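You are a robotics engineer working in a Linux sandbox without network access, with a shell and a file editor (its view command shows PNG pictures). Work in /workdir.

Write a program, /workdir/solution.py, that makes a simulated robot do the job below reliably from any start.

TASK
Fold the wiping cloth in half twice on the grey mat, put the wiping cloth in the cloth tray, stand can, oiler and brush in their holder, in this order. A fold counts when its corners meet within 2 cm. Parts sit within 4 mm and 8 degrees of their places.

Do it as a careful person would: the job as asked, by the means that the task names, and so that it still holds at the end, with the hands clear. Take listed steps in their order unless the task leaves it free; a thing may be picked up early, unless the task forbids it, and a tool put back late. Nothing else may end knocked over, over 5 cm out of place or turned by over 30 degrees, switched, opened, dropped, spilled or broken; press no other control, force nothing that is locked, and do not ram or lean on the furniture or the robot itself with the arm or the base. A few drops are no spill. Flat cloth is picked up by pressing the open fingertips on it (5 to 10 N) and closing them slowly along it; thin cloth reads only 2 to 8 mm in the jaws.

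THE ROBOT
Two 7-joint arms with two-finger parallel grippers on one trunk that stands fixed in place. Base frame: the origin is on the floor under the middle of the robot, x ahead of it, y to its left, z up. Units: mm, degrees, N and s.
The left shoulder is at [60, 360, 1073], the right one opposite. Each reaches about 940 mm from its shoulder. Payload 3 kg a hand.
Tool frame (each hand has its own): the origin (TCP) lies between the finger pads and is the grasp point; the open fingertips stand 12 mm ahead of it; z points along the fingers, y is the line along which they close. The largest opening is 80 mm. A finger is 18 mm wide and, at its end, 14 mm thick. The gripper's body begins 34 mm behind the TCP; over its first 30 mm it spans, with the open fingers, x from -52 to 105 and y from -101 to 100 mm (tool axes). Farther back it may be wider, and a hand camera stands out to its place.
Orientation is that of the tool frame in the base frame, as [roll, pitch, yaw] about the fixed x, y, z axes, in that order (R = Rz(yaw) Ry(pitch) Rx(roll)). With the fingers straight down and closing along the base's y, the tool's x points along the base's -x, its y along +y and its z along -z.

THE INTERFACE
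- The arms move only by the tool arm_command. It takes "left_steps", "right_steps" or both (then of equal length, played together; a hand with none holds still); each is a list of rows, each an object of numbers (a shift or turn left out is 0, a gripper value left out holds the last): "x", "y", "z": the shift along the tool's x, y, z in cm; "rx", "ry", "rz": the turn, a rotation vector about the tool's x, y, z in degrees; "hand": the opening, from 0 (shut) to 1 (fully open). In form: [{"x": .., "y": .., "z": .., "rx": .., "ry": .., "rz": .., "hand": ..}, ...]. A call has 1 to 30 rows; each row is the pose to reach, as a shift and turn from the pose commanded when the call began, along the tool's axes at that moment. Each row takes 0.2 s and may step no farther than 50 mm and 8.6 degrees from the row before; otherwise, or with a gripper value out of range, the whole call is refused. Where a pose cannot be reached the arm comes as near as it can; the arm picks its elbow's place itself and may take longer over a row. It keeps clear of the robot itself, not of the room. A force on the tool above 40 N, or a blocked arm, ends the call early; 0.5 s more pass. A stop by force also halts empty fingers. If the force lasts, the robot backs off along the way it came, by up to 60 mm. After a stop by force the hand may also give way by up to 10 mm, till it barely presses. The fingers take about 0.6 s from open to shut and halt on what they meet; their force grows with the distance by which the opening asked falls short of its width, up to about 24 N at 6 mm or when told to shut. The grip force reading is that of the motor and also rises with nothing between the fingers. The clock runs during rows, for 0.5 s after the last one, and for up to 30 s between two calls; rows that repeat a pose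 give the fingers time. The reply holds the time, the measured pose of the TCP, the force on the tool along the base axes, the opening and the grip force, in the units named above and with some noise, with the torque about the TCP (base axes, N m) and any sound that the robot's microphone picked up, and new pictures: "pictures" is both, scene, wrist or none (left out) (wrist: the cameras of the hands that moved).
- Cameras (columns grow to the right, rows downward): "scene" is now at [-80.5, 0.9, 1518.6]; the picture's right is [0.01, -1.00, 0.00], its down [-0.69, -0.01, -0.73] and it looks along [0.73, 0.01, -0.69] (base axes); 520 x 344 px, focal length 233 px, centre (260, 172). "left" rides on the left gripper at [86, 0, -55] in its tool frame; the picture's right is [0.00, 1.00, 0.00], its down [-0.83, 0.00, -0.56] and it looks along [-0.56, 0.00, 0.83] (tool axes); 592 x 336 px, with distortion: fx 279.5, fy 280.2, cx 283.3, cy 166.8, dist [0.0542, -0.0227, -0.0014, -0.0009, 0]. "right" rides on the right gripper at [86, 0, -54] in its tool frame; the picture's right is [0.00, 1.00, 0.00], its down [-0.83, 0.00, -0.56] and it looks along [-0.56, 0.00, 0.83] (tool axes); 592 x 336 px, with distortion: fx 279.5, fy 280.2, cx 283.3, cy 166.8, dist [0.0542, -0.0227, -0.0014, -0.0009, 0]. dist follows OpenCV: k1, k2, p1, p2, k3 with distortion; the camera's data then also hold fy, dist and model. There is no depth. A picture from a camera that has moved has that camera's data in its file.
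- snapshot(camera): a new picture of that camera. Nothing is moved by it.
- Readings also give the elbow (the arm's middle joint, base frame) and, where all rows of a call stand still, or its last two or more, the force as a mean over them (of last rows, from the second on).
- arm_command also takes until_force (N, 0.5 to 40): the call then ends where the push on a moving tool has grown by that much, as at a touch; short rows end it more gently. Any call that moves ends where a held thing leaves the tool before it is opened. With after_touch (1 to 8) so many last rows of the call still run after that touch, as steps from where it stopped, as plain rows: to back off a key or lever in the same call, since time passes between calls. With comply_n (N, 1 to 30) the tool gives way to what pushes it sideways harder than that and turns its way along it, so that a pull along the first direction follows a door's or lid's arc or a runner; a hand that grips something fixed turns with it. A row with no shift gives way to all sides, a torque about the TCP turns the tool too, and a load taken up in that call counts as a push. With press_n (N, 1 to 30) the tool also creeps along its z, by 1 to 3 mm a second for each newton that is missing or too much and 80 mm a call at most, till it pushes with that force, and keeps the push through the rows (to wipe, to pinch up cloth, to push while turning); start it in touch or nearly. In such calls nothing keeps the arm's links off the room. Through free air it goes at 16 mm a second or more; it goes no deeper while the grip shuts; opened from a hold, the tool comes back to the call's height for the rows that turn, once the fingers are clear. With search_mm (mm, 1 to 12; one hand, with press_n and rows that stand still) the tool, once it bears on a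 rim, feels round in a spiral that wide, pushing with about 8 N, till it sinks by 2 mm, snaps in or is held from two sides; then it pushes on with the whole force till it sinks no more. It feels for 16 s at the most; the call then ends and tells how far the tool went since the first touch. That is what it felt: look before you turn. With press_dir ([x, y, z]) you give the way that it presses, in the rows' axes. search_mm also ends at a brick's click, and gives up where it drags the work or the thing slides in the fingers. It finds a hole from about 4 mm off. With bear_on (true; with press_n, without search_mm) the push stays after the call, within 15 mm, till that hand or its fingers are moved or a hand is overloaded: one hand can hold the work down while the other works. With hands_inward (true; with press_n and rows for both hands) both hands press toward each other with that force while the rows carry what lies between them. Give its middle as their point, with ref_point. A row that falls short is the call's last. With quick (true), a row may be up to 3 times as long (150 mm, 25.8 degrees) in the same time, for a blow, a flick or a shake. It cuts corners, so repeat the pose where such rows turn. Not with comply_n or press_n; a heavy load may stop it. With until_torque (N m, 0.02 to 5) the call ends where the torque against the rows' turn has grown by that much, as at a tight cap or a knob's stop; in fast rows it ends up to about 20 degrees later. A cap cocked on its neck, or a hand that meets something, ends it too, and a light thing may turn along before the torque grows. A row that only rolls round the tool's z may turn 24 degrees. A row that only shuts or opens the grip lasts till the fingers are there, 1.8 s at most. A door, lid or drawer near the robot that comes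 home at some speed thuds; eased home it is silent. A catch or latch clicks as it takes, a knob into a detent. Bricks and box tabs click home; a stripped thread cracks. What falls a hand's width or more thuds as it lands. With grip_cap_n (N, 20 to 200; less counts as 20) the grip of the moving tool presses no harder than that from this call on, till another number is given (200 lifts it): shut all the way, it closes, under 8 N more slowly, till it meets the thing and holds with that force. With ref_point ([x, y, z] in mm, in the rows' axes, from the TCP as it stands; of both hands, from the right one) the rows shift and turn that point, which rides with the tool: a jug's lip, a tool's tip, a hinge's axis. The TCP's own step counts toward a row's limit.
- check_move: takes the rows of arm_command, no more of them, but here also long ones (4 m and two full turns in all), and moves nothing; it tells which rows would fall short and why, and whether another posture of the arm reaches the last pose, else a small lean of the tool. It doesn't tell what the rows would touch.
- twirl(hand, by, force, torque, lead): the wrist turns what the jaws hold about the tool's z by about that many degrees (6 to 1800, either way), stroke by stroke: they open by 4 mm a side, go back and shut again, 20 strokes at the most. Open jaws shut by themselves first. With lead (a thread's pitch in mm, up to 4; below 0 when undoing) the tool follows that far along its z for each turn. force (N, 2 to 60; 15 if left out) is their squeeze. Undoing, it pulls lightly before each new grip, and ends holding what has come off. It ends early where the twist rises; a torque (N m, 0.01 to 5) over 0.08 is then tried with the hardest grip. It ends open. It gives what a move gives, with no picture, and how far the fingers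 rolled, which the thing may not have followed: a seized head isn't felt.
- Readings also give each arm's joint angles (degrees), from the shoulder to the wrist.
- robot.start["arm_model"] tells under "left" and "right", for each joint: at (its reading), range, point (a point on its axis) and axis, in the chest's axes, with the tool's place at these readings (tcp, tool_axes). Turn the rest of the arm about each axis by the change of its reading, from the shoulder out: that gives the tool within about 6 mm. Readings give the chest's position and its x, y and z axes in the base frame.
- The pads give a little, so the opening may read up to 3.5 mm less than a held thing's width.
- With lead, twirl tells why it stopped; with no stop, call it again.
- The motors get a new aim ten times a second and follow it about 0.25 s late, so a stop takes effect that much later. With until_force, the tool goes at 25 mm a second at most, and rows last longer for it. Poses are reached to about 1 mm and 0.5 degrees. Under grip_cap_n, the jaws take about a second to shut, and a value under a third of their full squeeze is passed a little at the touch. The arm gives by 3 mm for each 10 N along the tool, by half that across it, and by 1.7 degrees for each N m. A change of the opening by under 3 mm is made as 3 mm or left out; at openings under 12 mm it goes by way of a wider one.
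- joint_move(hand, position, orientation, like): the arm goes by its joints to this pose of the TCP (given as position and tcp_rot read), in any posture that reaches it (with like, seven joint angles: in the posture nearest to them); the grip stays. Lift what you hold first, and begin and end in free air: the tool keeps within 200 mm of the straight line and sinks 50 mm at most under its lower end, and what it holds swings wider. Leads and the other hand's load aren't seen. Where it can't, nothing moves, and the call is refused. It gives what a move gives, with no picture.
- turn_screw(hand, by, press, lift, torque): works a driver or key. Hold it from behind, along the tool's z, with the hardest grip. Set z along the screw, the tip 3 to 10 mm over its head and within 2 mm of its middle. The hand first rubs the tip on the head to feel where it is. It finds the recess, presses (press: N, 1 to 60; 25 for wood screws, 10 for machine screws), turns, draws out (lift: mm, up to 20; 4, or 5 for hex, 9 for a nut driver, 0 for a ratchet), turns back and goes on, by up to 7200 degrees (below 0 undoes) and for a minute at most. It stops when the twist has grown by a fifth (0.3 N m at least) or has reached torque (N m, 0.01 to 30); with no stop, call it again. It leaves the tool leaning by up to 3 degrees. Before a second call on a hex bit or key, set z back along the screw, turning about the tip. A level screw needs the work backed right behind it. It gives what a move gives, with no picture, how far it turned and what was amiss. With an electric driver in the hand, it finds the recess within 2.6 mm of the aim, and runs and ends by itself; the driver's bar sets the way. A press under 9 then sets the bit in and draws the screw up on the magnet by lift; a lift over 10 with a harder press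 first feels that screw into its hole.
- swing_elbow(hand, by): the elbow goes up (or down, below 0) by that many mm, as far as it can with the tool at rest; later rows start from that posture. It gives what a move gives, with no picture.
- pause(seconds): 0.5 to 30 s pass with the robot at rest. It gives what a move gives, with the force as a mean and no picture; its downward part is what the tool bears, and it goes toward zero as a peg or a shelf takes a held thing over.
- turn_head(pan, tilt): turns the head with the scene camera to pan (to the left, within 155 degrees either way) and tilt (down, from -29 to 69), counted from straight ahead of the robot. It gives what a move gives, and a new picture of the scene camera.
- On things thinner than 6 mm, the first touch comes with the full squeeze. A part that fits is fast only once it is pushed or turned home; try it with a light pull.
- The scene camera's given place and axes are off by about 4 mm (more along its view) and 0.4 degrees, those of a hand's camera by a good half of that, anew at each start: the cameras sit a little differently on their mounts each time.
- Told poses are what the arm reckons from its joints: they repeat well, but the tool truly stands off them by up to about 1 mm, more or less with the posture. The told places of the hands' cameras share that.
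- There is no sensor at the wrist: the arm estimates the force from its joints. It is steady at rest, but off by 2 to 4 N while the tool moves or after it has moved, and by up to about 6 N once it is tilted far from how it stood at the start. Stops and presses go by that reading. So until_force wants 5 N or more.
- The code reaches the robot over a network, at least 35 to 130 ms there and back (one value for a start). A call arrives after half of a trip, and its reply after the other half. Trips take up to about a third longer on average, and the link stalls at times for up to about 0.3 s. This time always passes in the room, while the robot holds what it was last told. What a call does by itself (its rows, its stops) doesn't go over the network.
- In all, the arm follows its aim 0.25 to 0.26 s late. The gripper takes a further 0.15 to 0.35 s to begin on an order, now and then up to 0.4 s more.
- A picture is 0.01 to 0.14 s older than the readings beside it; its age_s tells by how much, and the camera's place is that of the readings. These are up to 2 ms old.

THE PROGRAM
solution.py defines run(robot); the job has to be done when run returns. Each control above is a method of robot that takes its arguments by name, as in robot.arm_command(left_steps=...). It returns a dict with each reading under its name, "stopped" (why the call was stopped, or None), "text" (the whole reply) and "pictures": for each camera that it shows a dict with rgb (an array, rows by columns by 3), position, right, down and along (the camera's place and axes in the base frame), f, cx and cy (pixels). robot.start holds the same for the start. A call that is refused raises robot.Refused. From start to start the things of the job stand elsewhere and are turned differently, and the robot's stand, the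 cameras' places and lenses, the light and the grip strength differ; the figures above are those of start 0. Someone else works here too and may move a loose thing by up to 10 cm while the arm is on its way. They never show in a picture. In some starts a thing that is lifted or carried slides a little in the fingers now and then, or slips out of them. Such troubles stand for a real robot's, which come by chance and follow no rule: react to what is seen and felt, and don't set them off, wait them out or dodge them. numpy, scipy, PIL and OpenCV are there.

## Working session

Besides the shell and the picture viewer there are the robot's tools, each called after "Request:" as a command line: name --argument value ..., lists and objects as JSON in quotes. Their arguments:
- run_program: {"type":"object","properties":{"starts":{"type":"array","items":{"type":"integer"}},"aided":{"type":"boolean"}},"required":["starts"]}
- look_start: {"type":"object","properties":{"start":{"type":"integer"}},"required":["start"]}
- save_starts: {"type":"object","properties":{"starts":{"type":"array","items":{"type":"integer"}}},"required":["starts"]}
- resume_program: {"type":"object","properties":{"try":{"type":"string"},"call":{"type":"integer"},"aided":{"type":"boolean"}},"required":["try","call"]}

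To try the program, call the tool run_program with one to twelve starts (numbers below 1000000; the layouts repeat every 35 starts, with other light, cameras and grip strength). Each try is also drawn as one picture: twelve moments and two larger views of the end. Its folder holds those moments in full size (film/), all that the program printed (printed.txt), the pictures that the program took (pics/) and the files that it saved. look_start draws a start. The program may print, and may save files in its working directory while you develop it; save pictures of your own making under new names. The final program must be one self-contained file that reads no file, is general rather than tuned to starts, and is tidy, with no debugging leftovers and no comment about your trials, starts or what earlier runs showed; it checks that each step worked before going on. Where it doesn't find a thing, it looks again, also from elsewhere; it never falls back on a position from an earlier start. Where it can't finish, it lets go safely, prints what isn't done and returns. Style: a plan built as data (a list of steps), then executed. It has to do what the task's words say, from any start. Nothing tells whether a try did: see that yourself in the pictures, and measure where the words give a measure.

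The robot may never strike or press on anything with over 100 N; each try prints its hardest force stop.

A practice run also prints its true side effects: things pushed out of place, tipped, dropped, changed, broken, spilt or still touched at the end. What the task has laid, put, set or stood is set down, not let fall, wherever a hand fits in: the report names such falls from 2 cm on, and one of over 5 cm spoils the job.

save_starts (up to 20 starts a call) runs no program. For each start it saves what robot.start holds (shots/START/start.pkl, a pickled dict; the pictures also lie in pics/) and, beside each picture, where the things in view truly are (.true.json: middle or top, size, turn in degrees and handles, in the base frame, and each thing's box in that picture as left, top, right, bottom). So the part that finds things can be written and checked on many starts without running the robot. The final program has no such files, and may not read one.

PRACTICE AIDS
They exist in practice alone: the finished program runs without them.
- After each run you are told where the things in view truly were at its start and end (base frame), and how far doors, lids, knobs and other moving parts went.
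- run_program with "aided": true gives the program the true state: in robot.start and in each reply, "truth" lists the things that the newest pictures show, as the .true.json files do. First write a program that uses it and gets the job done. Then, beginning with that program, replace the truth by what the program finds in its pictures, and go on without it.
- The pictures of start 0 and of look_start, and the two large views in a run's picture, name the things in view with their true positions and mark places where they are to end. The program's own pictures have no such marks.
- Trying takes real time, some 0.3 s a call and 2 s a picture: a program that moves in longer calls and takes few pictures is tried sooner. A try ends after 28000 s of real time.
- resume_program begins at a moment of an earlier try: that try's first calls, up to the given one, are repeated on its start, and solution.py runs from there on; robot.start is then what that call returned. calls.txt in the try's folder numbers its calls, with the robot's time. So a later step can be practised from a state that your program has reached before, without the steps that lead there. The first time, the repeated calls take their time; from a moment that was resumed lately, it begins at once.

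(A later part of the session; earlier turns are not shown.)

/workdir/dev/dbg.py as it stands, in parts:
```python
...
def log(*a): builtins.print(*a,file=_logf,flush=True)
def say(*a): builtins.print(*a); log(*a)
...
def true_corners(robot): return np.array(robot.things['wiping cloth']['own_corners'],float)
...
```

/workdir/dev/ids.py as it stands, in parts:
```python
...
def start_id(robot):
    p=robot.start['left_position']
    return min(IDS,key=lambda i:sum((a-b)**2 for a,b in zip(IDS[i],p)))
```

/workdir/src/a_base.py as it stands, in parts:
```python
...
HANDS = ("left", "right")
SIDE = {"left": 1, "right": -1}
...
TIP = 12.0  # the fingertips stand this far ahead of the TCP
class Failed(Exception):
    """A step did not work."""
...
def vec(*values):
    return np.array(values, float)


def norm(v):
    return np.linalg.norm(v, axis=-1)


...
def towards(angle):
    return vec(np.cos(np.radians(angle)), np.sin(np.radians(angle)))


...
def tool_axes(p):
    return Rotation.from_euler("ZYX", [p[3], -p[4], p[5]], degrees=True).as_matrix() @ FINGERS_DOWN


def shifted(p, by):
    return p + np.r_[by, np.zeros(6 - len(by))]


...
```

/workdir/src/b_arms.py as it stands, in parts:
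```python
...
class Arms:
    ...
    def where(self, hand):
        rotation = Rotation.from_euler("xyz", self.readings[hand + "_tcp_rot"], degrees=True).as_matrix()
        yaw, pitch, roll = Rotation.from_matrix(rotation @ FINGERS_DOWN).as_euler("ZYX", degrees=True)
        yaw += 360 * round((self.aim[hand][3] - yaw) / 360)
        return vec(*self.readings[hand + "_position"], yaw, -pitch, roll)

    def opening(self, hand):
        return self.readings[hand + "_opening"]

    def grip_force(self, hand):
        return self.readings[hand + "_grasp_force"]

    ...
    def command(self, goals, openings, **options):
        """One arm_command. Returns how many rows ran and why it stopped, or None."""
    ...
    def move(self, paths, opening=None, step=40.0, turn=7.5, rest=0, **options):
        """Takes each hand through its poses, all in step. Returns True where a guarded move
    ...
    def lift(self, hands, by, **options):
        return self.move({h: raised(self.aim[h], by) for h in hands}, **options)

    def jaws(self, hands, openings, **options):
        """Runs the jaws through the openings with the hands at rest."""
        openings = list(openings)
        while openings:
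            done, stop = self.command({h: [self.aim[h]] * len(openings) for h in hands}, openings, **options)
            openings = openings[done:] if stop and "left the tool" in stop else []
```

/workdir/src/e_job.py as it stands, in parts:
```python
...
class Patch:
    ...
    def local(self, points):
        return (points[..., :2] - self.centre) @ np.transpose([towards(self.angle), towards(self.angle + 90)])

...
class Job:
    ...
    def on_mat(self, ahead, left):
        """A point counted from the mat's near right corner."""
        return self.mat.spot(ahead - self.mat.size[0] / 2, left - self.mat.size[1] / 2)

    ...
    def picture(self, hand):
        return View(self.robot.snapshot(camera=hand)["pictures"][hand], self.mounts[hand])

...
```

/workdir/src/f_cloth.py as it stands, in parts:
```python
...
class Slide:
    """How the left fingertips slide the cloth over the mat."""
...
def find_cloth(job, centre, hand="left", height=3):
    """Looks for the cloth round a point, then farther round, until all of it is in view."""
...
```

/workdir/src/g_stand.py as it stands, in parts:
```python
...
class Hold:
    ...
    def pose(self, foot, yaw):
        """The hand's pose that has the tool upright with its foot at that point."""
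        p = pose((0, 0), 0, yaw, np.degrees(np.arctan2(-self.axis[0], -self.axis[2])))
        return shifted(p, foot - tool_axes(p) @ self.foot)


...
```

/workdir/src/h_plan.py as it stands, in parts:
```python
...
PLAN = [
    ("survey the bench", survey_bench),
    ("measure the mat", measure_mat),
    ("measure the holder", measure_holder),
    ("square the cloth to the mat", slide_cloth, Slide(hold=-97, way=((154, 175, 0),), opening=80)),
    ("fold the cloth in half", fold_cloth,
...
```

```bash
cd /workdir; cat src/g_stand.py
```

```text
# ---------------------------------------------------------------- steps: the tools

def obstacles(job, tool):
    others = [t.surface(*place) for t, place in job.places.items() if t is not tool]
    return np.vstack([job.tray.block(job.z + TRAY_HEIGHT + 4), job.holder.block(job.z + HOLDER_HEIGHT), *others])


def upright(axis):
    return axis[2] > np.cos(np.radians(6))


def in_its_hole(job, tool):
    foot, axis = job.places[tool]
    return axis[2] > np.cos(np.radians(8)) and norm(foot - job.holes[tool] + HOLE_DEPTH * UP) < 8


def glance(job, tool, pan):
    """Where on the bench the head's camera sees most of the tool's colour."""
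    job.park("right")
    view = job.scene(pan, 48)
    spots = at_height(floor_grid(job.holder.spot(120, 0), 330, 5).reshape(-1, 2), job.z + 35)
    return spots[np.nan_to_num(view.sample(cv2.blur(view.mask(tool.colour), (3, 3)), spots)).argmax()]


def find_tools(job, wanted):
    """Looks over the loose tools from three sides until each of the wanted ones is seen."""
    missing = list(wanted)
    for attempt in range(6):
        known = attempt == 0 and all(t in job.places for t in missing)
        spots = [job.places[t][0] if known else glance(job, t, -20 + 15 * (attempt % 2)) for t in missing[:1]]
        spots += [job.places[t][0] for t in missing[1:] if t in job.places]
        target = at_height(np.mean(spots, axis=0), job.z + 45)
        views = [job.look("right", target, yaw + 25 * (attempt % 3), lean, 360)
                 for yaw, lean in ((70, 0), (0, 0), (-70, 10))]
        region = np.vstack([at_height(floor_grid(target, 260, 6).reshape(-1, 2), job.z + h) for h in range(8, 130, 7)])
        for tool in list(missing):
            place = search_tool(tool, views, region)
            if place is None:
                continue
            if upright(place[1]) and max(job.holder.margin(place[0]), job.tray.margin(place[0])) < 0:
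                place = fit_tool(tool, views, at_height(place[0], job.z), UP, (20, 20, 0.1, 0.01), (4, 2))[:2]
                job.homes.append(place[0])
            job.places[tool] = place
            missing.remove(tool)
        if not missing:
            return
    if wanted[0] in missing:
        raise Failed(f"cannot find the {wanted[0].name}")


def still_there(job, tool):
    """Checks the tool's place in a new picture from where the hand is, and refines it."""
    view = job.picture("right")
    foot, axis = job.places[tool]
    new_foot, new_axis, share = fit_tool(tool, [view], foot, axis, (5, 5, 0.05, 0.01), (6, 3, 1.5))
    if share < 0.45 or norm(new_foot - foot) > 5:
        return False
    job.places[tool] = new_foot, new_axis
    return True


def wide_opening(tool):
    return 2 * tool.radius(tool.grip - 3) + 20


def choose_grip(job, tool):
    """The reachable grip on a standing tool that leaves the most room round the hand."""
    point = job.places[tool][0] + tool.grip * UP
    points = obstacles(job, tool)
    grips = [pose(point, point[2], yaw, lean) for yaw in range(-90, 181, 15) for lean in (10, 20, 30)]
    grips = [p for p in grips if job.arms.reaches("right", p) and job.arms.reaches("right", raised(p, 140))]
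    best = max(grips, default=None,
               key=lambda p: min(room(p, wide_opening(tool), points), 18) - abs(p[3] - 30) / 40 - abs(p[4] - 20) / 4)
    if best is None or room(best, wide_opening(tool), points) < 2:
        raise Failed(f"no room to grip the {tool.name}")
    return best


def close_on(job, tool, height):
    arms = job.arms
    width = 2 * tool.radius(height - 3)
    arms.jaws(["right"], [*np.arange(arms.opening("right") - 4, width - 6, -4), 0, 0, 0])
    if abs(arms.opening("right") - width) > 6:
        arms.jaws(["right"], [wide_opening(tool)] * 3)
        return False
    arms.carrying = "right"
    return True


def release(job, tool):
    arms = job.arms
    arms.carrying = None
    held = arms.opening("right")
    arms.jaws(["right"], [held + 3.5, held + 3.5, held + 7, held + 11, held + 15, held + 15])
    arms.lift(["right"], tool.length - tool.grip + 40, step=12)


def pick_up(job, tool):
    """Grips the standing tool. False where it has moved meanwhile or the jaws miss it."""
    arms, grip = job.arms, choose_grip(job, tool)

    def over_it(height):
        return pose(job.places[tool][0], grip[2] + height, *grip[3:])

    job.travel({"right": over_it(tool.length - tool.grip + 25)}, wide_opening(tool), rest=2)
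    if not still_there(job, tool) or arms.move({"right": over_it(3)}, step=10, until_force=8):
        return False
    arms.move({"right": over_it(0)}, rest=2)
    if not still_there(job, tool):
        return False
    arms.move({"right": over_it(0)})
    return close_on(job, tool, tool.grip)


class Hold:
    """How a standing tool sits in the right hand."""

    def __init__(self, job, tool):
        self.job, self.tool = job, tool
        self.set(*job.places[tool])

    def set(self, foot, axis):
        hand = self.job.arms.where("right")
        self.foot, self.axis = (foot - hand[:3]) @ tool_axes(hand) * (1, 0, 1), axis @ tool_axes(hand)

    def check(self):
        """Takes in what a new picture shows of a slide or a turn in the fingers."""
        hand = self.job.arms.where("right")
        foot, axis = hand[:3] + tool_axes(hand) @ self.foot, tool_axes(hand) @ self.axis
        view = self.job.picture("right")
        fits = [fit_tool(self.tool, [view], foot - slide * axis, axis, (1, 1, 10, 3), (8, 4, 1.5)) for slide in (0, 10)]
        foot, axis, share = max(fits, key=lambda fit: fit[2])
        if share > 0.5:
            self.set(foot, axis)

    def pose(self, foot, yaw):
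        """The hand's pose that has the tool upright with its foot at that point."""
        p = pose((0, 0), 0, yaw, np.degrees(np.arctan2(-self.axis[0], -self.axis[2])))
        return shifted(p, foot - tool_axes(p) @ self.foot)


def choose_route(job, hold, start, yaw):
    """A way for the tool's foot to the holder's free end: (point, yaw) pairs, low over the bare bench
    where there is room, and the yaw at the hole."""
    tool, hole = hold.tool, job.holes[hold.tool]
    points = obstacles(job, tool)
    end_yaw = max(range(-60, 151, 15), key=lambda a: -abs(a - yaw) / 30 + min(
        room(hold.pose(hole - HOLE_DEPTH * UP, a), wide_opening(tool), points), 14))

    def merit(route):
        knots = [np.array([[*foot, a, 0, 0]]) for foot, a in [*route, (hole + 8 * UP, end_yaw)]]
        least, over_tray, length = 14, 0, 0
        for *foot, a, _, _ in (k[0] for k in in_steps(knots, 12, 12)):
            beside = points[points[:, 2] > foot[2] - 4]
            least = min(least, room(hold.pose(vec(*foot), a), wide_opening(tool) - 18, points),
                        norm(beside[:, :2] - foot[:2]).min(initial=99) - tool.radius(0))
            over_tray += job.tray.margin(vec(*foot)) > -tool.radius(0)
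            length += 1
        return 10 * least - length - 2 * over_tray - (route[0][0][2] - job.z) / 8

    routes = []
    for height, side, (x, y) in itertools.product((10, 48, 140), (0, -30, 30), ((0, 0), (0, 45), (0, -45), (-45, 0))):
        z = max(job.z + height, start[2] + 10)
        gate = job.holder.spot(side, -job.holder.size[1] / 2 - tool.radius(0) - 22)
        via = (start[:2] + gate) / 2 + (x, y)
        routes.append([(at_height(start, z), yaw), (at_height(via, z), yaw), (at_height(gate, z), (yaw + end_yaw) / 2),
                       (at_height(gate, max(z, hole[2] + 10)), end_yaw)])
    return max(routes, key=merit), end_yaw


def insert(job, hold, yaw):
    """Lowers the held tool into its hole until it stands on the bottom."""
    arms, hole = job.arms, job.holes[hold.tool]
    for _ in range(3):
        arms.move({"right": hold.pose(hole + 7 * UP, yaw)}, step=15, rest=2)
        hold.check()
        arms.move({"right": hold.pose(hole + 4 * UP, yaw)})
        bottom = hold.pose(hole - HOLE_DEPTH * UP, yaw)
        arms.move({"right": raised(bottom, -8)}, step=4, until_force=5)
        if arms.where("right")[2] > bottom[2] + 3:
            down = [float(c) for c in -UP @ tool_axes(bottom)]
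            arms.jaws(["right"], [None] * 3, press_n=8, press_dir=down, search_mm=4)
        if arms.where("right")[2] < bottom[2] + 12:
            return
        arms.move({"right": pose(arms.where("right"), bottom[2] + HOLE_DEPTH + 7, *bottom[3:])}, step=10)
    raise Failed(f"the {hold.tool.name} does not go into its hole")


def carry_to_hole(job, tool):
    arms, hold = job.arms, Hold(job, tool)
    route, yaw = choose_route(job, hold, job.places[tool][0], arms.where("right")[3])
    arms.move({"right": [hold.pose(*knot) for knot in route]}, step=15, turn=6, rest=2)
    hold.check()
    arms.move({"right": [hold.pose(*route[-1]), hold.pose(at_height(job.holes[tool], route[-1][0][2]), yaw)]}, step=15)
    insert(job, hold, yaw)
    release(job, tool)
    job.places[tool] = job.holes[tool] - HOLE_DEPTH * UP, UP


def choose_low_grip(job, tool):
    """A grip across a tool that has fallen over, and the lean at which the hand then holds it upright."""
    foot, axis = job.places[tool]
    tilt, opening = np.degrees(np.arccos(axis[2])), wide_opening(tool) - 6
    points, own, choices = obstacles(job, tool), tool.surface(foot, axis), []
    for half_turns, lean, back in itertools.product((-1, 0, 1, 2), range(-60, 61, 10), (0, 15, 30)):
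        point = foot + (tool.grip - back) * axis
        p = pose(point, point[2], heading(axis) + 180 * half_turns, lean)
        p = raised(p, max(0, job.z + 2 - lowest(p, finger_boxes(opening))))
        standing = lean + (-tilt if half_turns % 2 else tilt)
        if (-82 <= standing <= 52 and lowest(p, HAND_BOXES) > job.z + 4 and room(p, None, own) > 2
                and job.arms.reaches("right", p) and job.arms.reaches("right", raised(p, 150))):
            choices.append((min(room(p, opening, points), 8) - abs(standing) / 30 - back / 20, p, standing, back))
    if not choices:
        raise Failed(f"cannot get at the {tool.name} where it lies")
    return max(choices, key=lambda choice: choice[0])[1:]


def stand_up(job, tool):
    """Picks a fallen tool up and stands it on a free place where a tool stood before."""
    arms = job.arms
    grip, lean, back = choose_low_grip(job, tool)
    job.travel({"right": raised(grip, 45)}, wide_opening(tool) - 6)
    arms.move({"right": grip}, step=6, until_force=8)
    if not close_on(job, tool, tool.grip - back):
        return
    foot_in_hand = (job.places[tool][0] - arms.where("right")[:3]) @ tool_axes(grip)
    points, choices = obstacles(job, tool), []
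    for home, yaw in itertools.product(job.homes, range(-90, 201, 15)):
        p = pose((0, 0), 0, yaw, lean)
        p = shifted(p, home - tool_axes(p) @ foot_in_hand)
        if arms.reaches("right", p) and arms.reaches("right", raised(p, 150)):
            free = min(room(p, wide_opening(tool), points), norm(points[:, :2] - home[:2]).min() - 25, 15)
            choices.append((free - abs(yaw - grip[3]) / 40 - norm(home - grip[:3]) / 100, p))
    if not choices:
        raise Failed(f"no place to stand the {tool.name}")
    goal = max(choices, key=lambda choice: choice[0])[1]
    high = job.z + tool.grip + 150
    arms.move({"right": [raised(grip, 20), pose(grip, high - 50, *grip[3:]), pose(goal, high, *goal[3:]),
                         raised(goal, 12)]}, step=15, turn=5)
    arms.lift(["right"], -22, step=3, until_force=5)
    job.places[tool] = goal[:3] + tool_axes(goal) @ foot_in_hand, UP
    release(job, tool)


def stand_in_holder(job, tool):
    for _ in range(8):
        find_tools(job, TOOLS[TOOLS.index(tool):])
        if in_its_hole(job, tool):
            return
        try:
            if not upright(job.places[tool][1]):
                stand_up(job, tool)
            elif pick_up(job, tool):
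                return carry_to_hole(job, tool)
        except Slipped:
            job.arms.carrying = None
            job.places[tool] = at_height(job.arms.where("right"), job.z), UP
    raise Failed(f"the {tool.name} keeps getting away")
```

```bash
cd /workdir/dev; cat dbg.py ids.py e15.py e16.py mk2.sh mock.py t7.py lib.py f2.py last.py mont.py
```

```text
import builtins, pickle, traceback
np.set_printoptions(precision=1, suppress=True, linewidth=200)
_logf=open('log.txt','w')
def log(*a): builtins.print(*a,file=_logf,flush=True)
def say(*a): builtins.print(*a); log(*a)
class Spy:
    def __init__(s,r): s.r=r; s.start=r.start; s.Refused=r.Refused; s.n=0; s.log=[(0,dict(r.start))]; s.things={}; s.take(r.start)
    def take(s,r):
        for t in r.get('truth') or []:
            if 'centre' in t: s.things[t['name']]=t
    def __getattr__(s,name):
        def call(**kw):
            r=getattr(s.r,name)(**kw); s.n+=1; s.take(r)
            if r.get('pictures'): s.log.append((s.n,dict(r)))
            st=traceback.extract_stack()[:-1]; tag='>'.join(f.name for f in st[-4:] if f.name not in('command','move','run','<module>'))
            hs=[h for h in HANDS if h+'_steps' in kw]
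            def ps(h):
                R=Rotation.from_euler('xyz',r[h+'_tcp_rot'],degrees=True).as_matrix(); return np.r_[r[h+'_position'],Rotation.from_matrix(R@FINGERS_DOWN).as_euler('ZYX',degrees=True)*[1,-1,1]]
            log(f"[{s.n}] {tag} t={r.get('t')}",kw.get('camera',''),*[f"| {h[0]} {ps(h)} F{r[h+'_ft_force']} o={r[h+'_opening']} g={r[h+'_grasp_force']}" for h in hs],r.get('stopped') or '')
            extra=[l for l in r['text'].split('\n') if not l.startswith(('left joints','right joints','stopped in','t:','left_','right_','chest','head','pictures'))]
            if extra: log('     ',extra)
            return r
        return call
    def save(s): pickle.dump(s.log,open('log.pkl','wb'))
NAMES={'can':'cleaner can','oiler':'oiler','brush':'dusting brush'}
def true_place(robot,t):
    T=robot.things[NAMES[t.name]]; return vec(*T['centre'])-t.length/2*UP,T['tilt']
def spy_on(job):
    G=globals(); robot=job.robot
    def wrap(name,after):
        f=G[name]
        def g(*a,**k):
            r=f(*a,**k); after(r,*a); return r
        G[name]=g
    def err(t):
        f,a=job.places[t]; tf,tt=true_place(robot,t); return f"{t.name} at {tf} tilt {tt} err {f-tf} {np.degrees(np.arccos(min(1,a[2]))):.1f}"
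    wrap('find_tools',lambda r,j,w:[log('FIND',err(t)) for t in w if t in job.places])
    wrap('still_there',lambda r,j,t:(log if r else say)('STILL',r,err(t)))
    wrap('choose_grip',lambda r,j,t:log('GRIP',r,room(r,wide_opening(t),obstacles(job,t))))
    wrap('choose_route',lambda r,*a:log('ROUTE',*[np.r_[p,y] for p,y in r[0]]))
    wrap('fit_outline',lambda r,*a:log('   fit',np.round(r[0],2).tolist(),round(r[1],2)) if len(r[0])>6 else log('   share',round(r[1],2)))
    c=Hold.check
    def check(s):
        f0=s.foot.copy(); c(s); h=job.arms.where('right'); tf,tt=true_place(robot,s.tool)
        log('HOLD',s.tool.name,'change',s.foot-f0,'err',h[:3]+tool_axes(h)@s.foot-tf,'true tilt',tt,'est',round(np.degrees(np.arccos(min(1,(tool_axes(h)@s.axis)[2]))),1))
    Hold.check=check

def true_corners(robot): return np.array(robot.things['wiping cloth']['own_corners'],float)
def spread3(c): return round(max(norm(p-q) for p in c for q in c))
def cloth_spy(job):
    G=globals(); robot=job.robot
    def wrap(name,after):
        f=G[name]
        def g(*a,**k):
            r=f(*a,**k); after(r,*a); return r
        G[name]=g
    def tc(): return true_corners(robot).ravel().astype(int) if robot.things else ''
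    wrap('find_cloth',lambda r,*a:log('CLOTH',r.corners.ravel(),r.size,round(r.angle,1),'TRUE',tc()))
    def corners(r,views,c,z):
        if len(views)==2: log('HOVER',r[0].ravel(),round(r[1],2),'moved',(r[0]-c).ravel(),'TRUE',tc())
    wrap('fit_corners',corners)
    wrap('gather',lambda r,j,hands,*a:(log if r else say)('GATHER',r,[(job.arms.opening(h),job.arms.grip_force(h)) for h in hands]))
UPTO=99
def setup(job): pass
def run(robot):
    robot=Spy(robot); job=Job(robot); out=[]
    if robot.things: spy_on(job)
    cloth_spy(job); setup(job)
    try:
        for name,step,*details in PLAN[:UPTO]:
            log('STEP',name); step(job,*details)
            if robot.things and step in (fold_cloth,slide_cloth,put_in_tray) and name[:2]!='sq':
                c=true_corners(robot); s=spread3(c)
                out+=[name[:4],s if s<200 else round(max(norm(c[0]-c[3]),norm(c[1]-c[2])))]+([*job.cloth.size.round().astype(int)] if step is not slide_cloth else [])
        withdraw(job)
    except Exception as e: log(traceback.format_exc()); say('ERROR',name,repr(e)[:150])
    say(*out); robot.save()
IDS={0: [527.5, 128.0, 1034.2], 1: [560.4, 165.5, 1065.5], 2: [653.1, 208.6, 1005.0], 3: [635.2, 157.5, 1010.9], 4: [588.1, 133.8, 1079.0], 5: [554.1, 203.6, 1062.0], 6: [642.9, 141.1, 1044.4], 7: [515.0, 104.1, 1028.1], 8: [541.1, 210.8, 1032.2], 9: [521.4, 182.8, 1042.0], 10: [647.0, 138.7, 1033.3], 11: [517.0, 165.7, 1094.7], 12: [529.7, 129.2, 1093.2], 13: [488.6, 189.7, 1029.2], 14: [605.9, 161.8, 1070.8], 15: [534.5, 100.5, 1002.5], 16: [555.8, 221.7, 1001.5], 17: [565.2, 179.7, 1084.4], 18: [551.7, 206.7, 1085.8], 19: [535.7, 123.7, 1076.4], 20: [601.6, 121.5, 1069.9], 21: [511.4, 164.4, 1086.0], 22: [584.3, 164.3, 1033.2], 23: [596.7, 120.3, 1025.7], 24: [589.6, 180.0, 1048.1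], 25: [642.4, 145.9, 995.0], 26: [632.1, 221.5, 1012.5], 27: [567.1, 164.6, 991.9], 28: [504.8, 111.8, 1037.9], 29: [555.6, 146.4, 1002.9], 30: [514.9, 212.3, 1030.2], 31: [586.1, 127.1, 1081.7], 32: [524.1, 179.5, 1056.0], 33: [659.5, 217.9, 1067.3], 34: [566.8, 128.8, 1094.4]}
def start_id(robot):
    p=robot.start['left_position']
    return min(IDS,key=lambda i:sum((a-b)**2 for a,b in zip(IDS[i],p)))
UPTO=9
def offs(robot):
    c=true_corners(robot); u=c-c.mean(0); return ' '.join(f'{a:.0f},{b:.0f}' for a,b in u[:,:2])
def carry2(job,mode,inset,wide,gath,ease,shut,f,roll=0):
    arms=job.arms; job.park('left'); measure_tray(job)
    cloth=find_cloth(job,job.cloth.centre,'right',6); tray=job.tray; before=offs(job.robot)
    yaw=90*(mode=='along')
    grip=pose(cloth.spot(0,inset-cloth.size[1]/2),job.z+28,cloth.angle+yaw,0,roll)
    job.travel({'right':grip},wide,rest=1)
    gather(job,['right'],f,(wide,gath,shut),ease); job.picture('right'); o=(arms.opening('right'),round(arms.grip_force('right')))
    def P(xy,h,ang,fwd,tip): return pose(xy,job.z+h,ang+90,-tip,-fwd) if yaw else pose(xy,job.z+h,ang,fwd,-tip)
    path=[P(grip[:2]+(5,-5),50,cloth.angle,0,0),P(grip[:2]+(25,-25),65,cloth.angle,0,10 if yaw else 0)]
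    pts=((-26,75,65,0,15),(-6,10,52,3,10),(-3,-55,30,4,0)) if yaw else ((-26,75,65,0,0),(-6,20,52,3,5),(-3,-40,32,4,15))
    path+=[P(tray.spot(x,y),h,tray.angle,fwd,tip) for x,y,h,fwd,tip in pts]
    arms.move({'right':path[:3]},step=10); job.picture('right')
    arms.move({'right':path[3:]},step=10)
    arms.jaws(['right'],[30 if yaw else 25]*3)
    arms.move({'right':[shifted(path[-1],(0,-3,10)),shifted(path[-1],(0,10,78))]},step=10)
    check_tray(job); say(before,'>',o,'>',offs(job.robot))
def setup(job):
    global put_in_tray
    k=start_id(job.robot)
    v={0:('along',12,60,26,6,5,8),1:('along',12,50,22,5,5,8),2:('along',12,70,30,7,5,10),3:('along',20,60,26,6,5,8),
       4:('along',6,60,26,6,5,8),5:('along',12,60,18,0,5,8),6:('along',12,80,34,8,6,10),7:('along',12,44,16,0,4,8),
       8:('along',12,60,26,6,7,14),9:('across',4,40,16,0,4,8,7)}[k]
    say(v); put_in_tray=lambda j:carry2(j,*v); PLAN[8]=('put',put_in_tray)
def edge_grip(hand,tip,pitch,splay=10,angle=0):
    yaw,nl,roll=Rotation.from_euler("ZXY",[angle-90*SIDE[hand],SIDE[hand]*pitch,-splay],degrees=True).as_euler("ZYX",degrees=True)
    p=pose((0,0),0,yaw,-nl,roll); return shifted(p,vec(*tip)-TIP*tool_axes(p)[:,2])
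def run(robot):
    robot=Spy(robot); job=Job(robot); A=job.arms
    job.park(*HANDS)
    job.travel({'left':pose((510,100),765)},0); A.lift(['left'],-25); A.move({'left':pose((560,100),740)},step=4,until_force=5); say('edge',A.where('left')[0]+9); A.move({'left':pose((510,100),740)})
    for th,yc in ((35,100),(45,100),(55,100),(70,100),(45,70),(55,70)):
        job.park(*HANDS); res=[]
        try:
            job.travel({h:edge_grip(h,(560,yc+62*SIDE[h],930),10) for h in HANDS},10)
            for x,z in ((520,900),(520,742),(520,1040),(520,980),(760,860),(594,785),(520,850)):
                t0=A.readings['t']; A.move({h:edge_grip(h,(x,yc+62*SIDE[h],z),th if x<540 else min(th,45)) for h in HANDS},step=15)
                q=[A.readings[h+'_joint angles'] for h in HANDS]; log('Q',th,x,z,q,A.readings['t']-t0)
                res.append(' '.join(f'{a[4]:.0f},{a[5]:.0f}' for a in q))
            A.move({h:edge_grip(h,(560,yc+62*SIDE[h],930),10) for h in HANDS})
        except Exception as e:
            res.append(repr(e)[:40]); A.lift(HANDS,30)
        say(th,yc,' | '.join(res))
#!/bin/bash
cd /workdir/src; cat [a-h]_*.py > ../solution.py; cd ../dev; for f in "$@"; do cat $f >> ../solution.py; done
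mkdir -p /tmp/pf; cd /tmp/pf; python -m pyflakes /workdir/solution.py 2>&1 | grep -v "No module"; python -c "
import runpy; g=runpy.run_path('/workdir/solution.py'); print('ok',g['run'].__name__)"
"""kinematic stand-in for the robot: catches refused calls, reach limits and Python errors before a real try"""
import sys,pickle,runpy,json,os,numpy as np
from scipy.spatial.transform import Rotation as Rot
class Refused(Exception): pass
def fk(m,q):
    R=np.eye(3); t=np.zeros(3); ax=[]; pt=[]
    for a,p,d in zip(m['axis'],m['point'],q-np.array(m['at'])):
        a=np.array(a); p=np.array(p); ax.append(R@a); pt.append(R@p+t)
        Q=Rot.from_rotvec(a*d,degrees=True).as_matrix(); t=t+R@(p-Q@p); R=R@Q
    return R@np.array(m['tcp'])+t,R@np.array(m['tool_axes']).T,np.array(ax),np.array(pt)
def ik(m,q,p,R):
    lo,hi=np.array(m['range']).T; p=p-[0,0,1073]
    for _ in range(40):
        t,Q,ax,pt=fk(m,q); e=np.r_[(p-t)/300,Rot.from_matrix(R@Q.T).as_rotvec()]
        if np.abs(e).max()<5e-4: break
        J=np.vstack([np.cross(ax,t-pt).T/300,ax.T]); w=np.where((q<lo+.1)|(q>hi-.1),.05,1.); J=J*w
        q=np.clip(q+np.degrees(w*(J.T@np.linalg.solve(J@J.T+2e-3*np.eye(6),e))),lo,hi)
    return q,np.linalg.norm(e[:3])*300,np.degrees(np.linalg.norm(e[3:]))
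class Mock:
    Refused=Refused
    def __init__(s,k):
        s.start=pickle.load(open(f'/workdir/shots/{k}/start.pkl','rb')); s.start['truth']=json.load(open(f'/workdir/shots/{k}/pics/000_scene.true.json'))['things']; s.s=dict(s.start)
        s.q={h:np.array(s.start['arm_model'][h]['at']) for h in('left','right')}; s.n=0
    def arm_command(s,**kw):
        assert kw.get('pictures','none') in ('both','scene','wrist','none'),kw
        s.n+=1
        for h in ('left','right'):
            rows=kw.get(h+'_steps')
            if rows is None: continue
            assert 1<=len(rows)<=30; json.dumps(rows)
            p=np.array(s.s[h+'_position']); R=Rot.from_euler('xyz',s.s[h+'_tcp_rot'],degrees=True); d0=np.zeros(3); w0=Rot.identity(); bad=None
            if 'until_force' in kw: rows=rows[:3]
            for r in rows:
                d=np.array([r.get(a,0) for a in 'xyz'])*10; w=Rot.from_rotvec([r.get('r'+a,0) for a in 'xyz'],degrees=True)
                assert np.linalg.norm(d-d0)<=50 and np.degrees((w0.inv()*w).magnitude())<=8.6,r
                d0,w0=d,w
                s.q[h],e,a=ik(s.start['arm_model'][h],s.q[h],p+R.apply(d),(R*w).as_matrix())
                if e>1 or a>.5 or s.q[h][3]<28: bad=(p+R.apply(d)).round(),round(e),round(a),s.q[h].round()
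                if 'hand' in r: assert 0<=r['hand']<=1; s.s[h+'_opening']=max(4.5,r['hand']*80)
            if bad and '-q' not in sys.argv: print('  REACH',s.n,h,*bad)
            s.s[h+'_position']=list(p+R.apply(d0)); s.s[h+'_tcp_rot']=list((R*w0).as_euler('xyz',degrees=True))
        return dict(s.s)
    def __getattr__(s,n): return lambda **kw: dict(s.s)
if __name__=='__main__':
    os.makedirs('/tmp/mock',exist_ok=True); os.chdir('/tmp/mock')
    runpy.run_path('/workdir/solution.py')['run'](Mock(int(sys.argv[1])))
from lib import *
import mock
from mock import ik,fk
M=mock.Mock(0)
def edge_grip(hand,tip,pitch,splay=10,angle=0):
    yaw,nl,roll=Rotation.from_euler("ZXY",[angle-90*SIDE[hand],SIDE[hand]*pitch,-splay],degrees=True).as_euler("ZYX",degrees=True)
    p=pose((0,0),0,yaw,-nl,roll); return shifted(p,vec(*tip)-TIP*tool_axes(p)[:,2])
rng=np.random.default_rng(0)
def explore(h,poses,n=60):
    m=M.start['arm_model'][h]; lo,hi=np.array(m['range']).T; path=[poses[0]]+[k[0] for k in in_steps([p[None] for p in poses],25,6)]; out=[]
    for _ in range(n):
        q=np.array([rng.uniform(-70,70),rng.uniform(5,50),rng.uniform(-70,70),130,rng.choice([-1,1])*rng.uniform(60,160),40,rng.uniform(-150,90)])
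        for _ in range(3): q,e,a=ik(m,q,path[0][:3].copy(),tool_axes(path[0]))
        if e>1 or a>.5: continue
        Q=[q]
        for p in path[1:]:
            q,e,a=ik(m,q,p[:3].copy(),tool_axes(p)); Q.append(q)
            if e>1 or a>.5: break
        else:
            Q=np.array(Q); el=np.array([fk(m,q)[3][3] for q in Q])+[0,0,1073]
            out.append((np.minimum(Q-lo,hi-Q).min(),abs(np.diff(Q,axis=0)).max(),Q,el))
    out.sort(key=lambda o:-(min(o[0],30)-2*o[1]))
    for mg,sp,Q,el in out[:3]+out[len(out)//2:][:1]: print(h,'margin %.0f speed %.0f'%(mg,sp),Q[0].round(),'q2',Q[:,1].min().round(),Q[:,1].max().round(),'q5',Q[:,4].min().round(),Q[:,4].max().round(),'q6',Q[:,5].min().round(),Q[:,5].max().round(),'elbow',el[0].round(),el[:,2].min().round())
if __name__=='__main__':
  for th in (45,55):
    for h in HANDS: explore(h,[edge_grip(h,(x,90+62*SIDE[h],z),t) for x,z,t in ((520,900,th),(530,735,th),(520,1040,th),(520,980,th),(760,860,th),(594,760,45),(520,850,th))],40)
  explore('right',[edge_grip('right',(x,y,z),t,0) for x,y,z,t in ((520,60,900,50),(530,60,735,50),(540,60,930,45),(895,-135,900,40),(850,-135,830,30),(766,-135,762,15),(740,-135,850,15))])
import glob,pickle,json,time,os,sys
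from PIL import Image
for f in sorted(glob.glob('/workdir/src/[a-g]_*.py')): exec(compile(open(f).read(),f,'exec'))
np.set_printoptions(precision=2,suppress=True,linewidth=200)
def load(path):
    d=json.load(open(path+'.json')); d['rgb']=np.array(Image.open(path+'.png').convert('RGB')); return d
import sys,glob,re,numpy as np
for d in sorted(glob.glob(f'/workdir/runs/{sys.argv[1]}_*'),key=lambda d:int(d.split('start')[1])):
    t=open(d+'/log.txt').read(); 
    if 'STEP fold the cloth in half again' not in t: continue
    s=t.split('STEP fold the cloth in half again')[1].split('STEP')[0]
    tr=lambda l:np.array(re.search(r'TRUE \[(.*?)\]',l).group(1).split(),float).reshape(4,3)
    h=[l for l in s.split('\n') if l.startswith('HOVER')][-1]; c=[l for l in s.split('\n') if l.startswith('CLOTH')][-1]; g=[l for l in s.split('\n') if l.startswith('GATHER')][-1]
    j=[l for l in s.split('\n') if 'gather>jaws' in l][-1]; P=[np.array(x.split(),float) for x in re.findall(r'[lr] \[(.*?)\]',j)]
    T=tr(h); mid=T.mean(0); v=T[1]+T[2]-T[0]-T[3]; v/=np.linalg.norm(v); u=np.array([-v[1],v[0],0]); C=tr(c); C-=C.mean(0)
    print(d.split('_')[1],'grip',[(round((p[:3]-mid)@v,1).item(),round((p[:3]-mid)@u).__int__()) for p in P],g[12:],'ADCB',' '.join(f'{a:.0f},{b:.0f}' for a,b,_ in C[[0,3,2,1]]))
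import sys,glob,os
from PIL import Image, ImageDraw
# last.py run idx(comma, negative) crop-scale
run=sys.argv[1]; idx=[int(i) for i in sys.argv[2].split(',')]; box=eval(sys.argv[3]) if len(sys.argv)>3 else (196,30,396,230); sc=float(sys.argv[4]) if len(sys.argv)>4 else 2
ds=sorted(glob.glob(f'/workdir/runs/{run}*'),key=lambda d:int(d.split('start')[1])); W,H=int((box[2]-box[0])*sc),int((box[3]-box[1])*sc)
n=len(ds)*len(idx); cols=int(sys.argv[5]) if len(sys.argv)>5 else min(len(ds),max(1,1700//W)); im=Image.new('RGB',(W*cols,H*-(-n//cols))); k=0
for i in idx:
    for d in ds:
        f=sorted(glob.glob(d+'/pics/*.png'))[i]; a=Image.open(f).convert('RGB').crop(box).resize((W,H),Image.LANCZOS)
        ImageDraw.Draw(a).text((3,3),d.split('_')[-1]+' '+os.path.basename(f),fill=(255,0,0)); im.paste(a,(k%cols*W,k//cols*H)); k+=1
im.save('/workdir/pics/m.png')
import sys,glob,os,numpy as np
from PIL import Image, ImageDraw
# mont.py run cols scale names...
runs=sys.argv[1].split(","); cols=int(sys.argv[2]); sc=float(sys.argv[3]); fs=[]
for run,n in [(sorted(glob.glob(f"/workdir/runs/{r}*"))[0],n) for r in runs for n in sys.argv[4:]]:
    fs+=sorted(glob.glob(f'{run}/pics/{n}*.png')) or sorted(glob.glob(f'{run}/{n}*.png'))
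W,H=int(592*sc),int(344*sc)
im=Image.new('RGB',(W*cols,H*(-(-len(fs)//cols))))
for i,f in enumerate(fs):
    a=Image.open(f).convert('RGB'); k=min(W/a.width,H/a.height); a=a.resize((int(a.width*k),int(a.height*k)),Image.LANCZOS)
    ImageDraw.Draw(a).text((3,3),os.path.basename(f),fill=(255,0,0))
    im.paste(a,(i%cols*W,i//cols*H))
im.save('/workdir/pics/m.png')
```

View /workdir/start0/pics/000_scene.png

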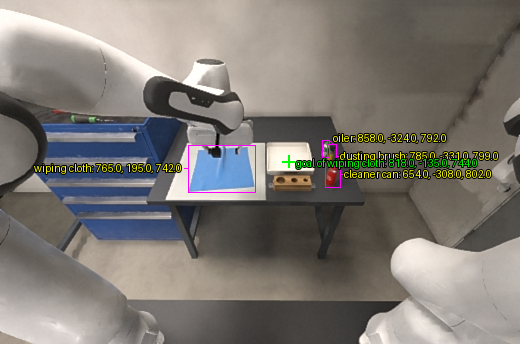

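```bash
cd /workdir; python - <<'E'
import re
p='src/b_arms.py'; s=open(p).read()
s=s.replace('''    def jaws(self, hands, openings, **options):''','''    def swing(self, hand, goal, posture):
        """Takes a hand through free air by its joints, to end with them as near to posture as may be."""
        turn = Rotation.from_matrix(tool_axes(goal)).as_euler("xyz", degrees=True)
        reply = self.robot.joint_move(hand=hand, position=goal[:3].tolist(), orientation=turn.tolist(), like=list(posture))
        self.readings.update(reply)
        self.aim[hand] = goal.copy()
        if reply["stopped"] or norm(self.where(hand)[:3] - goal[:3]) > 4:
            self.aim[hand] = self.where(hand)
            raise Failed(f"the arm did not arrive ({reply['stopped']})")

    def jaws(self, hands, openings, **options):''')
open(p,'w').write(s)
E
cat > dev/e17.py <<'E'
UPTO=7
SLANT_POSTURE={'left':(-33,9,59,145,-148,31,70),'right':(16,18,24,128,-111,25,45)}
def slanted(job,hand,ahead,left,height,pitch,splay=10):
    yaw,tilt,roll=Rotation.from_euler("ZXY",[job.mat.angle-90*SIDE[hand],SIDE[hand]*pitch,-splay],degrees=True).as_euler("ZYX",degrees=True)
    p=pose(job.on_mat(ahead,left),job.z+height,yaw,-tilt,roll); return shifted(p,-TIP*tool_axes(p)[:,2])
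def tcs(job): return ' '.join(f'{a:.0f},{b:.0f},{c-740:.0f}' for a,b,c in true_corners(job.robot))
def shots(job,tag):
    job.picture('left'); job.picture('right'); log('SHOT',tag,tcs(job),[job.arms.readings[h+'_joint angles'] for h in HANDS])
def fold2(job,th,mode):
    A=job.arms; edge=-9; cl=job.cloth; c0=tcs(job)
    loc=job.mat.local(cl.corners)+vec(*job.mat.size)/2; L=cl.size[0]
    lefts={'left':loc[0,1]-13,'right':loc[1,1]+13}; over=edge-loc[:2,0].mean(); log('LOC',loc.ravel(),over)
    def both(*pts): return {h:[slanted(job,h,x,lefts[h],z,t) for x,z,t in pts] for h in HANDS}
    for h in HANDS: A.swing(h,both((edge-30,200,th))[h][0],SLANT_POSTURE[h])
    o=56; n=towards(th)*o/2
    A.move(both((edge-40,200,th),(edge-40,-22+n[1],th)),o,step=25,rest=2); shots(job,'before')
    A.move(both((edge-4+n[0],-22+n[1],th),(edge-4+n[0],0+n[1],th)),step=6,rest=1); shots(job,'under')
    os_=np.linspace(o,4,12)[1:]; pts=[(edge-4+towards(th)[0]*k/2,2+towards(th)[1]*k/2,th) for k in [o,*os_,4,4]]
    A.command(both(*pts),[*os_,0,0,0]); shots(job,'shut'); g=[(A.opening(h),A.grip_force(h)) for h in HANDS]
    if mode=='back':
        A.move(both((edge-6,30,th),(edge-10,150,th),(edge-30,L+5,th)),step=20,rest=3); shots(job,'hang')
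        A.move(both((edge-30,240,th),(202,120,45)),step=15,rest=2); shots(job,'dragged'); 
        A.move(both((132,90,45),(62,45,45),(36,19,45)),step=12,rest=2); shots(job,'laid')
        A.jaws(HANDS,[12]*3)
        A.move({h:shifted(A.aim[h],-45*tool_axes(A.aim[h])[:,2]) for h in HANDS},step=8); shots(job,'free')
    A.lift(HANDS,170)
    for h in HANDS: A.swing(h,pose(A.shoulder[h][:2]+(390,70*SIDE[h]),job.z+310),(0,-2,0,127,0,55,0))
    find_cloth(job,job.on_mat(100,92),height=5)
    say('over %.0f'%over,g,'|',c0,'|',tcs(job))
def setup(job):
    k=start_id(job.robot); ov,th={0:(18,50),1:(24,50),2:(30,50),3:(38,50),4:(24,45),5:(24,55)}[k]
    PLAN[5]=('turn',slide_cloth,Slide(hold=0,way=((142,175,15),(153,165,75),(153,135,90),(140-ov,92,90)),opening=80))
    PLAN[6]=('f2',fold2,th,'back')
E
cd dev; ./mk2.sh dbg.py ids.py e17.py
```

```text
ok run
```

Request:
run_program --starts '[0,1,2,3,4,5]' --aided true

```text
start 0: the program ran to its end; ended at 186 s after 88 calls; force stops 0; side effects: none; picture: runs/025_start0/film.png
truly, at the start (base frame, mm): wiping cloth middle [765.0, 195.0, 742.0], its own corners [[604.0, 327.0, 741.0], [633.0, 33.0, 741.0], [926.0, 79.0, 741.0], [899.0, 343.0, 741.0]], 95% lying open; grey mat top [760.0, 200.0, 740.0], turned -90.0 degrees; cloth tray top [818.0, -135.0, 744.0], turned -90.0 degrees; cleaner can middle [654.0, -308.0, 802.0], turned -65.0 degrees; oiler middle [858.0, -324.0, 792.0], turned -79.0 degrees; dusting brush middle [785.0, -331.0, 799.0], turned -78.0 degrees
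truly, at the end (base frame, mm): wiping cloth middle [637.0, 73.0, 744.0], its own corners [[571.0, 2.0, 747.0], [560.0, 1.0, 741.0], [560.0, 7.0, 743.0], [569.0, 5.0, 744.0]], 27% lying open; grey mat top [760.0, 200.0, 740.0], turned -90.0 degrees; cloth tray top [818.0, -135.0, 744.0], turned -90.0 degrees; cleaner can middle [654.0, -308.0, 802.0], turned -65.0 degrees; oiler middle [858.0, -324.0, 792.0], turned -79.0 degrees; dusting brush middle [785.0, -331.0, 799.0], turned -78.0 degrees
over 18 [(3.2, 24.6), (4.0, 8.6)] | 530,3,0 830,4,3 827,6,1 529,5,-3 | 571,2,7 560,1,1 560,7,3 569,5,4
fold 3 147 294 turn 4

start 1: the program ran to its end; ended at 193 s after 88 calls; force stops 0; side effects: none; picture: runs/025_start1/film.png
truly, at the start (base frame, mm): wiping cloth middle [765.0, 195.0, 742.0], its own corners [[604.0, 327.0, 741.0], [633.0, 33.0, 741.0], [926.0, 79.0, 741.0], [899.0, 343.0, 741.0]], 95% lying open; grey mat top [760.0, 200.0, 740.0], turned -90.0 degrees; cloth tray top [818.0, -135.0, 744.0], turned -90.0 degrees; cleaner can middle [628.0, -323.0, 802.0], turned -94.0 degrees; oiler middle [731.0, -333.0, 792.0], turned -125.0 degrees; dusting brush middle [849.0, -315.0, 799.0], turned -89.0 degrees; cloth tray middle [818.0, -135.0, 755.0], turned -90.0 degrees
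truly, at the end (base frame, mm): wiping cloth middle [635.0, 80.0, 744.0], its own corners [[567.0, 3.0, 745.0], [558.0, 16.0, 741.0], [559.0, 23.0, 743.0], [564.0, 9.0, 743.0]], 27% lying open; grey mat top [760.0, 200.0, 740.0], turned -90.0 degrees; cloth tray top [818.0, -135.0, 744.0], turned -90.0 degrees; cleaner can middle [628.0, -323.0, 802.0], turned -94.0 degrees; oiler middle [731.0, -333.0, 792.0], turned -125.0 degrees; dusting brush middle [849.0, -315.0, 799.0], turned -89.0 degrees
over 22 [(3.1, 9.4), (3.1, 8.9)] | 526,4,-6 824,5,2 821,7,1 525,10,-12 | 567,3,5 558,16,1 559,23,3 564,9,3
fold 7 148 295 turn 9

start 2: the program ran to its end; ended at 183 s after 88 calls; force stops 0; side effects: none; picture: runs/025_start2/film.png
truly, at the start (base frame, mm): wiping cloth middle [765.0, 195.0, 742.0], its own corners [[604.0, 327.0, 741.0], [633.0, 33.0, 741.0], [926.0, 79.0, 741.0], [899.0, 343.0, 741.0]], 95% lying open; grey mat top [760.0, 200.0, 740.0], turned -90.0 degrees; cloth tray top [818.0, -135.0, 744.0], turned -90.0 degrees; cleaner can middle [600.0, -264.0, 802.0], turned -120.0 degrees; oiler middle [651.0, -328.0, 792.0], turned -87.0 degrees; dusting brush middle [716.0, -311.0, 799.0], turned -97.0 degrees; cloth tray middle [818.0, -135.0, 755.0], turned -90.0 degrees
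truly, at the end (base frame, mm): wiping cloth middle [623.0, 39.0, 751.0], its own corners [[584.0, 7.0, 745.0], [564.0, -22.0, 741.0], [651.0, -4.0, 741.0], [562.0, -27.0, 741.0]], 29% lying open; grey mat top [760.0, 200.0, 740.0], turned -90.0 degrees; cloth tray top [818.0, -135.0, 744.0], turned -90.0 degrees; cleaner can middle [600.0, -264.0, 802.0], turned -120.0 degrees; oiler middle [651.0, -328.0, 792.0], turned -87.0 degrees; dusting brush middle [716.0, -311.0, 799.0], turned -97.0 degrees
over 16 [(0.0, 25.1), (2.7, 23.6)] | 526,3,-18 816,3,3 814,6,1 531,6,-25 | 584,7,5 564,-22,1 651,-4,1 562,-27,1
fold 5 148 295 turn 9

start 3: the program ran to its end; ended at 195 s after 88 calls; force stops 0; side effects: none; picture: runs/025_start3/film.png
truly, at the start (base frame, mm): wiping cloth middle [765.0, 195.0, 742.0], its own corners [[604.0, 327.0, 741.0], [633.0, 33.0, 741.0], [926.0, 79.0, 741.0], [899.0, 343.0, 741.0]], 95% lying open; grey mat top [760.0, 200.0, 740.0], turned -90.0 degrees; cloth tray top [818.0, -135.0, 744.0], turned -90.0 degrees; cleaner can middle [596.0, -336.0, 802.0], turned -70.0 degrees; oiler middle [828.0, -326.0, 792.0], turned -91.0 degrees; dusting brush middle [704.0, -327.0, 799.0], turned -98.0 degrees; cloth tray middle [818.0, -135.0, 755.0], turned -90.0 degrees
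truly, at the end (base frame, mm): wiping cloth middle [656.0, 41.0, 749.0], its own corners [[593.0, -8.0, 753.0], [605.0, -51.0, 741.0], [590.0, -42.0, 744.0], [629.0, -8.0, 743.0]], 24% lying open; grey mat top [760.0, 200.0, 740.0], turned -90.0 degrees; cloth tray top [818.0, -135.0, 744.0], turned -90.0 degrees; cleaner can middle [596.0, -336.0, 802.0], turned -70.0 degrees; oiler middle [828.0, -326.0, 792.0], turned -91.0 degrees; dusting brush middle [704.0, -327.0, 799.0], turned -98.0 degrees
over 18 [(0.0, 17.2), (3.4, 22.3)] | 525,2,-28 808,2,3 807,5,1 531,5,-33 | 593,-8,13 605,-51,1 590,-42,4 629,-8,3
fold 4 149 296 turn 8

start 4: the program ran to its end; ended at 190 s after 88 calls; force stops 0; side effects: none; picture: runs/025_start4/film.png
truly, at the start (base frame, mm): wiping cloth middle [765.0, 195.0, 742.0], its own corners [[604.0, 327.0, 741.0], [633.0, 33.0, 741.0], [926.0, 79.0, 741.0], [899.0, 343.0, 741.0]], 95% lying open; grey mat top [760.0, 200.0, 740.0], turned -90.0 degrees; cloth tray top [818.0, -135.0, 744.0], turned -90.0 degrees; cleaner can middle [586.0, -308.0, 802.0], turned -89.0 degrees; oiler middle [734.0, -287.0, 792.0], turned -116.0 degrees; dusting brush middle [706.0, -337.0, 799.0], turned -56.0 degrees; cloth tray middle [818.0, -135.0, 755.0], turned -90.0 degrees
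truly, at the end (base frame, mm): wiping cloth middle [636.0, 74.0, 745.0], its own corners [[566.0, 6.0, 746.0], [575.0, -10.0, 741.0], [563.0, 7.0, 743.0], [566.0, 8.0, 744.0]], 28% lying open; grey mat top [760.0, 200.0, 740.0], turned -90.0 degrees; cloth tray top [818.0, -135.0, 744.0], turned -90.0 degrees; cleaner can middle [586.0, -308.0, 802.0], turned -89.0 degrees; oiler middle [734.0, -287.0, 792.0], turned -116.0 degrees; dusting brush middle [706.0, -337.0, 799.0], turned -56.0 degrees
over 19 [(2.9, 14.8), (2.6, 43.1)] | 527,7,-7 824,6,3 822,9,1 526,9,-10 | 566,6,6 575,-10,1 563,7,3 566,8,4
fold 4 147 293 turn 4

start 5: the program ran to its end; ended at 184 s after 88 calls; force stops 0; side effects: none; picture: runs/025_start5/film.png
truly, at the start (base frame, mm): wiping cloth middle [765.0, 195.0, 742.0], its own corners [[604.0, 327.0, 741.0], [633.0, 33.0, 741.0], [926.0, 79.0, 741.0], [899.0, 343.0, 741.0]], 95% lying open; grey mat top [760.0, 200.0, 740.0], turned -90.0 degrees; cloth tray top [818.0, -135.0, 744.0], turned -90.0 degrees; cleaner can middle [646.0, -328.0, 802.0], turned -85.0 degrees; oiler middle [732.0, -332.0, 792.0], turned -68.0 degrees; dusting brush middle [739.0, -285.0, 799.0], turned -76.0 degrees
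truly, at the end (base frame, mm): wiping cloth middle [633.0, 76.0, 744.0], its own corners [[567.0, 5.0, 746.0], [558.0, 3.0, 741.0], [557.0, 9.0, 743.0], [564.0, 8.0, 744.0]], 27% lying open; grey mat top [760.0, 200.0, 740.0], turned -90.0 degrees; cloth tray top [818.0, -135.0, 744.0], turned -90.0 degrees; cleaner can middle [646.0, -328.0, 802.0], turned -85.0 degrees; oiler middle [732.0, -332.0, 792.0], turned -68.0 degrees; dusting brush middle [739.0, -285.0, 799.0], turned -76.0 degrees
over 20 [(3.4, 13.5), (3.4, 6.1)] | 527,5,-6 824,5,2 822,7,1 526,9,-11 | 567,5,6 558,3,1 557,9,3 564,8,4
fold 4 148 294 turn 6
```

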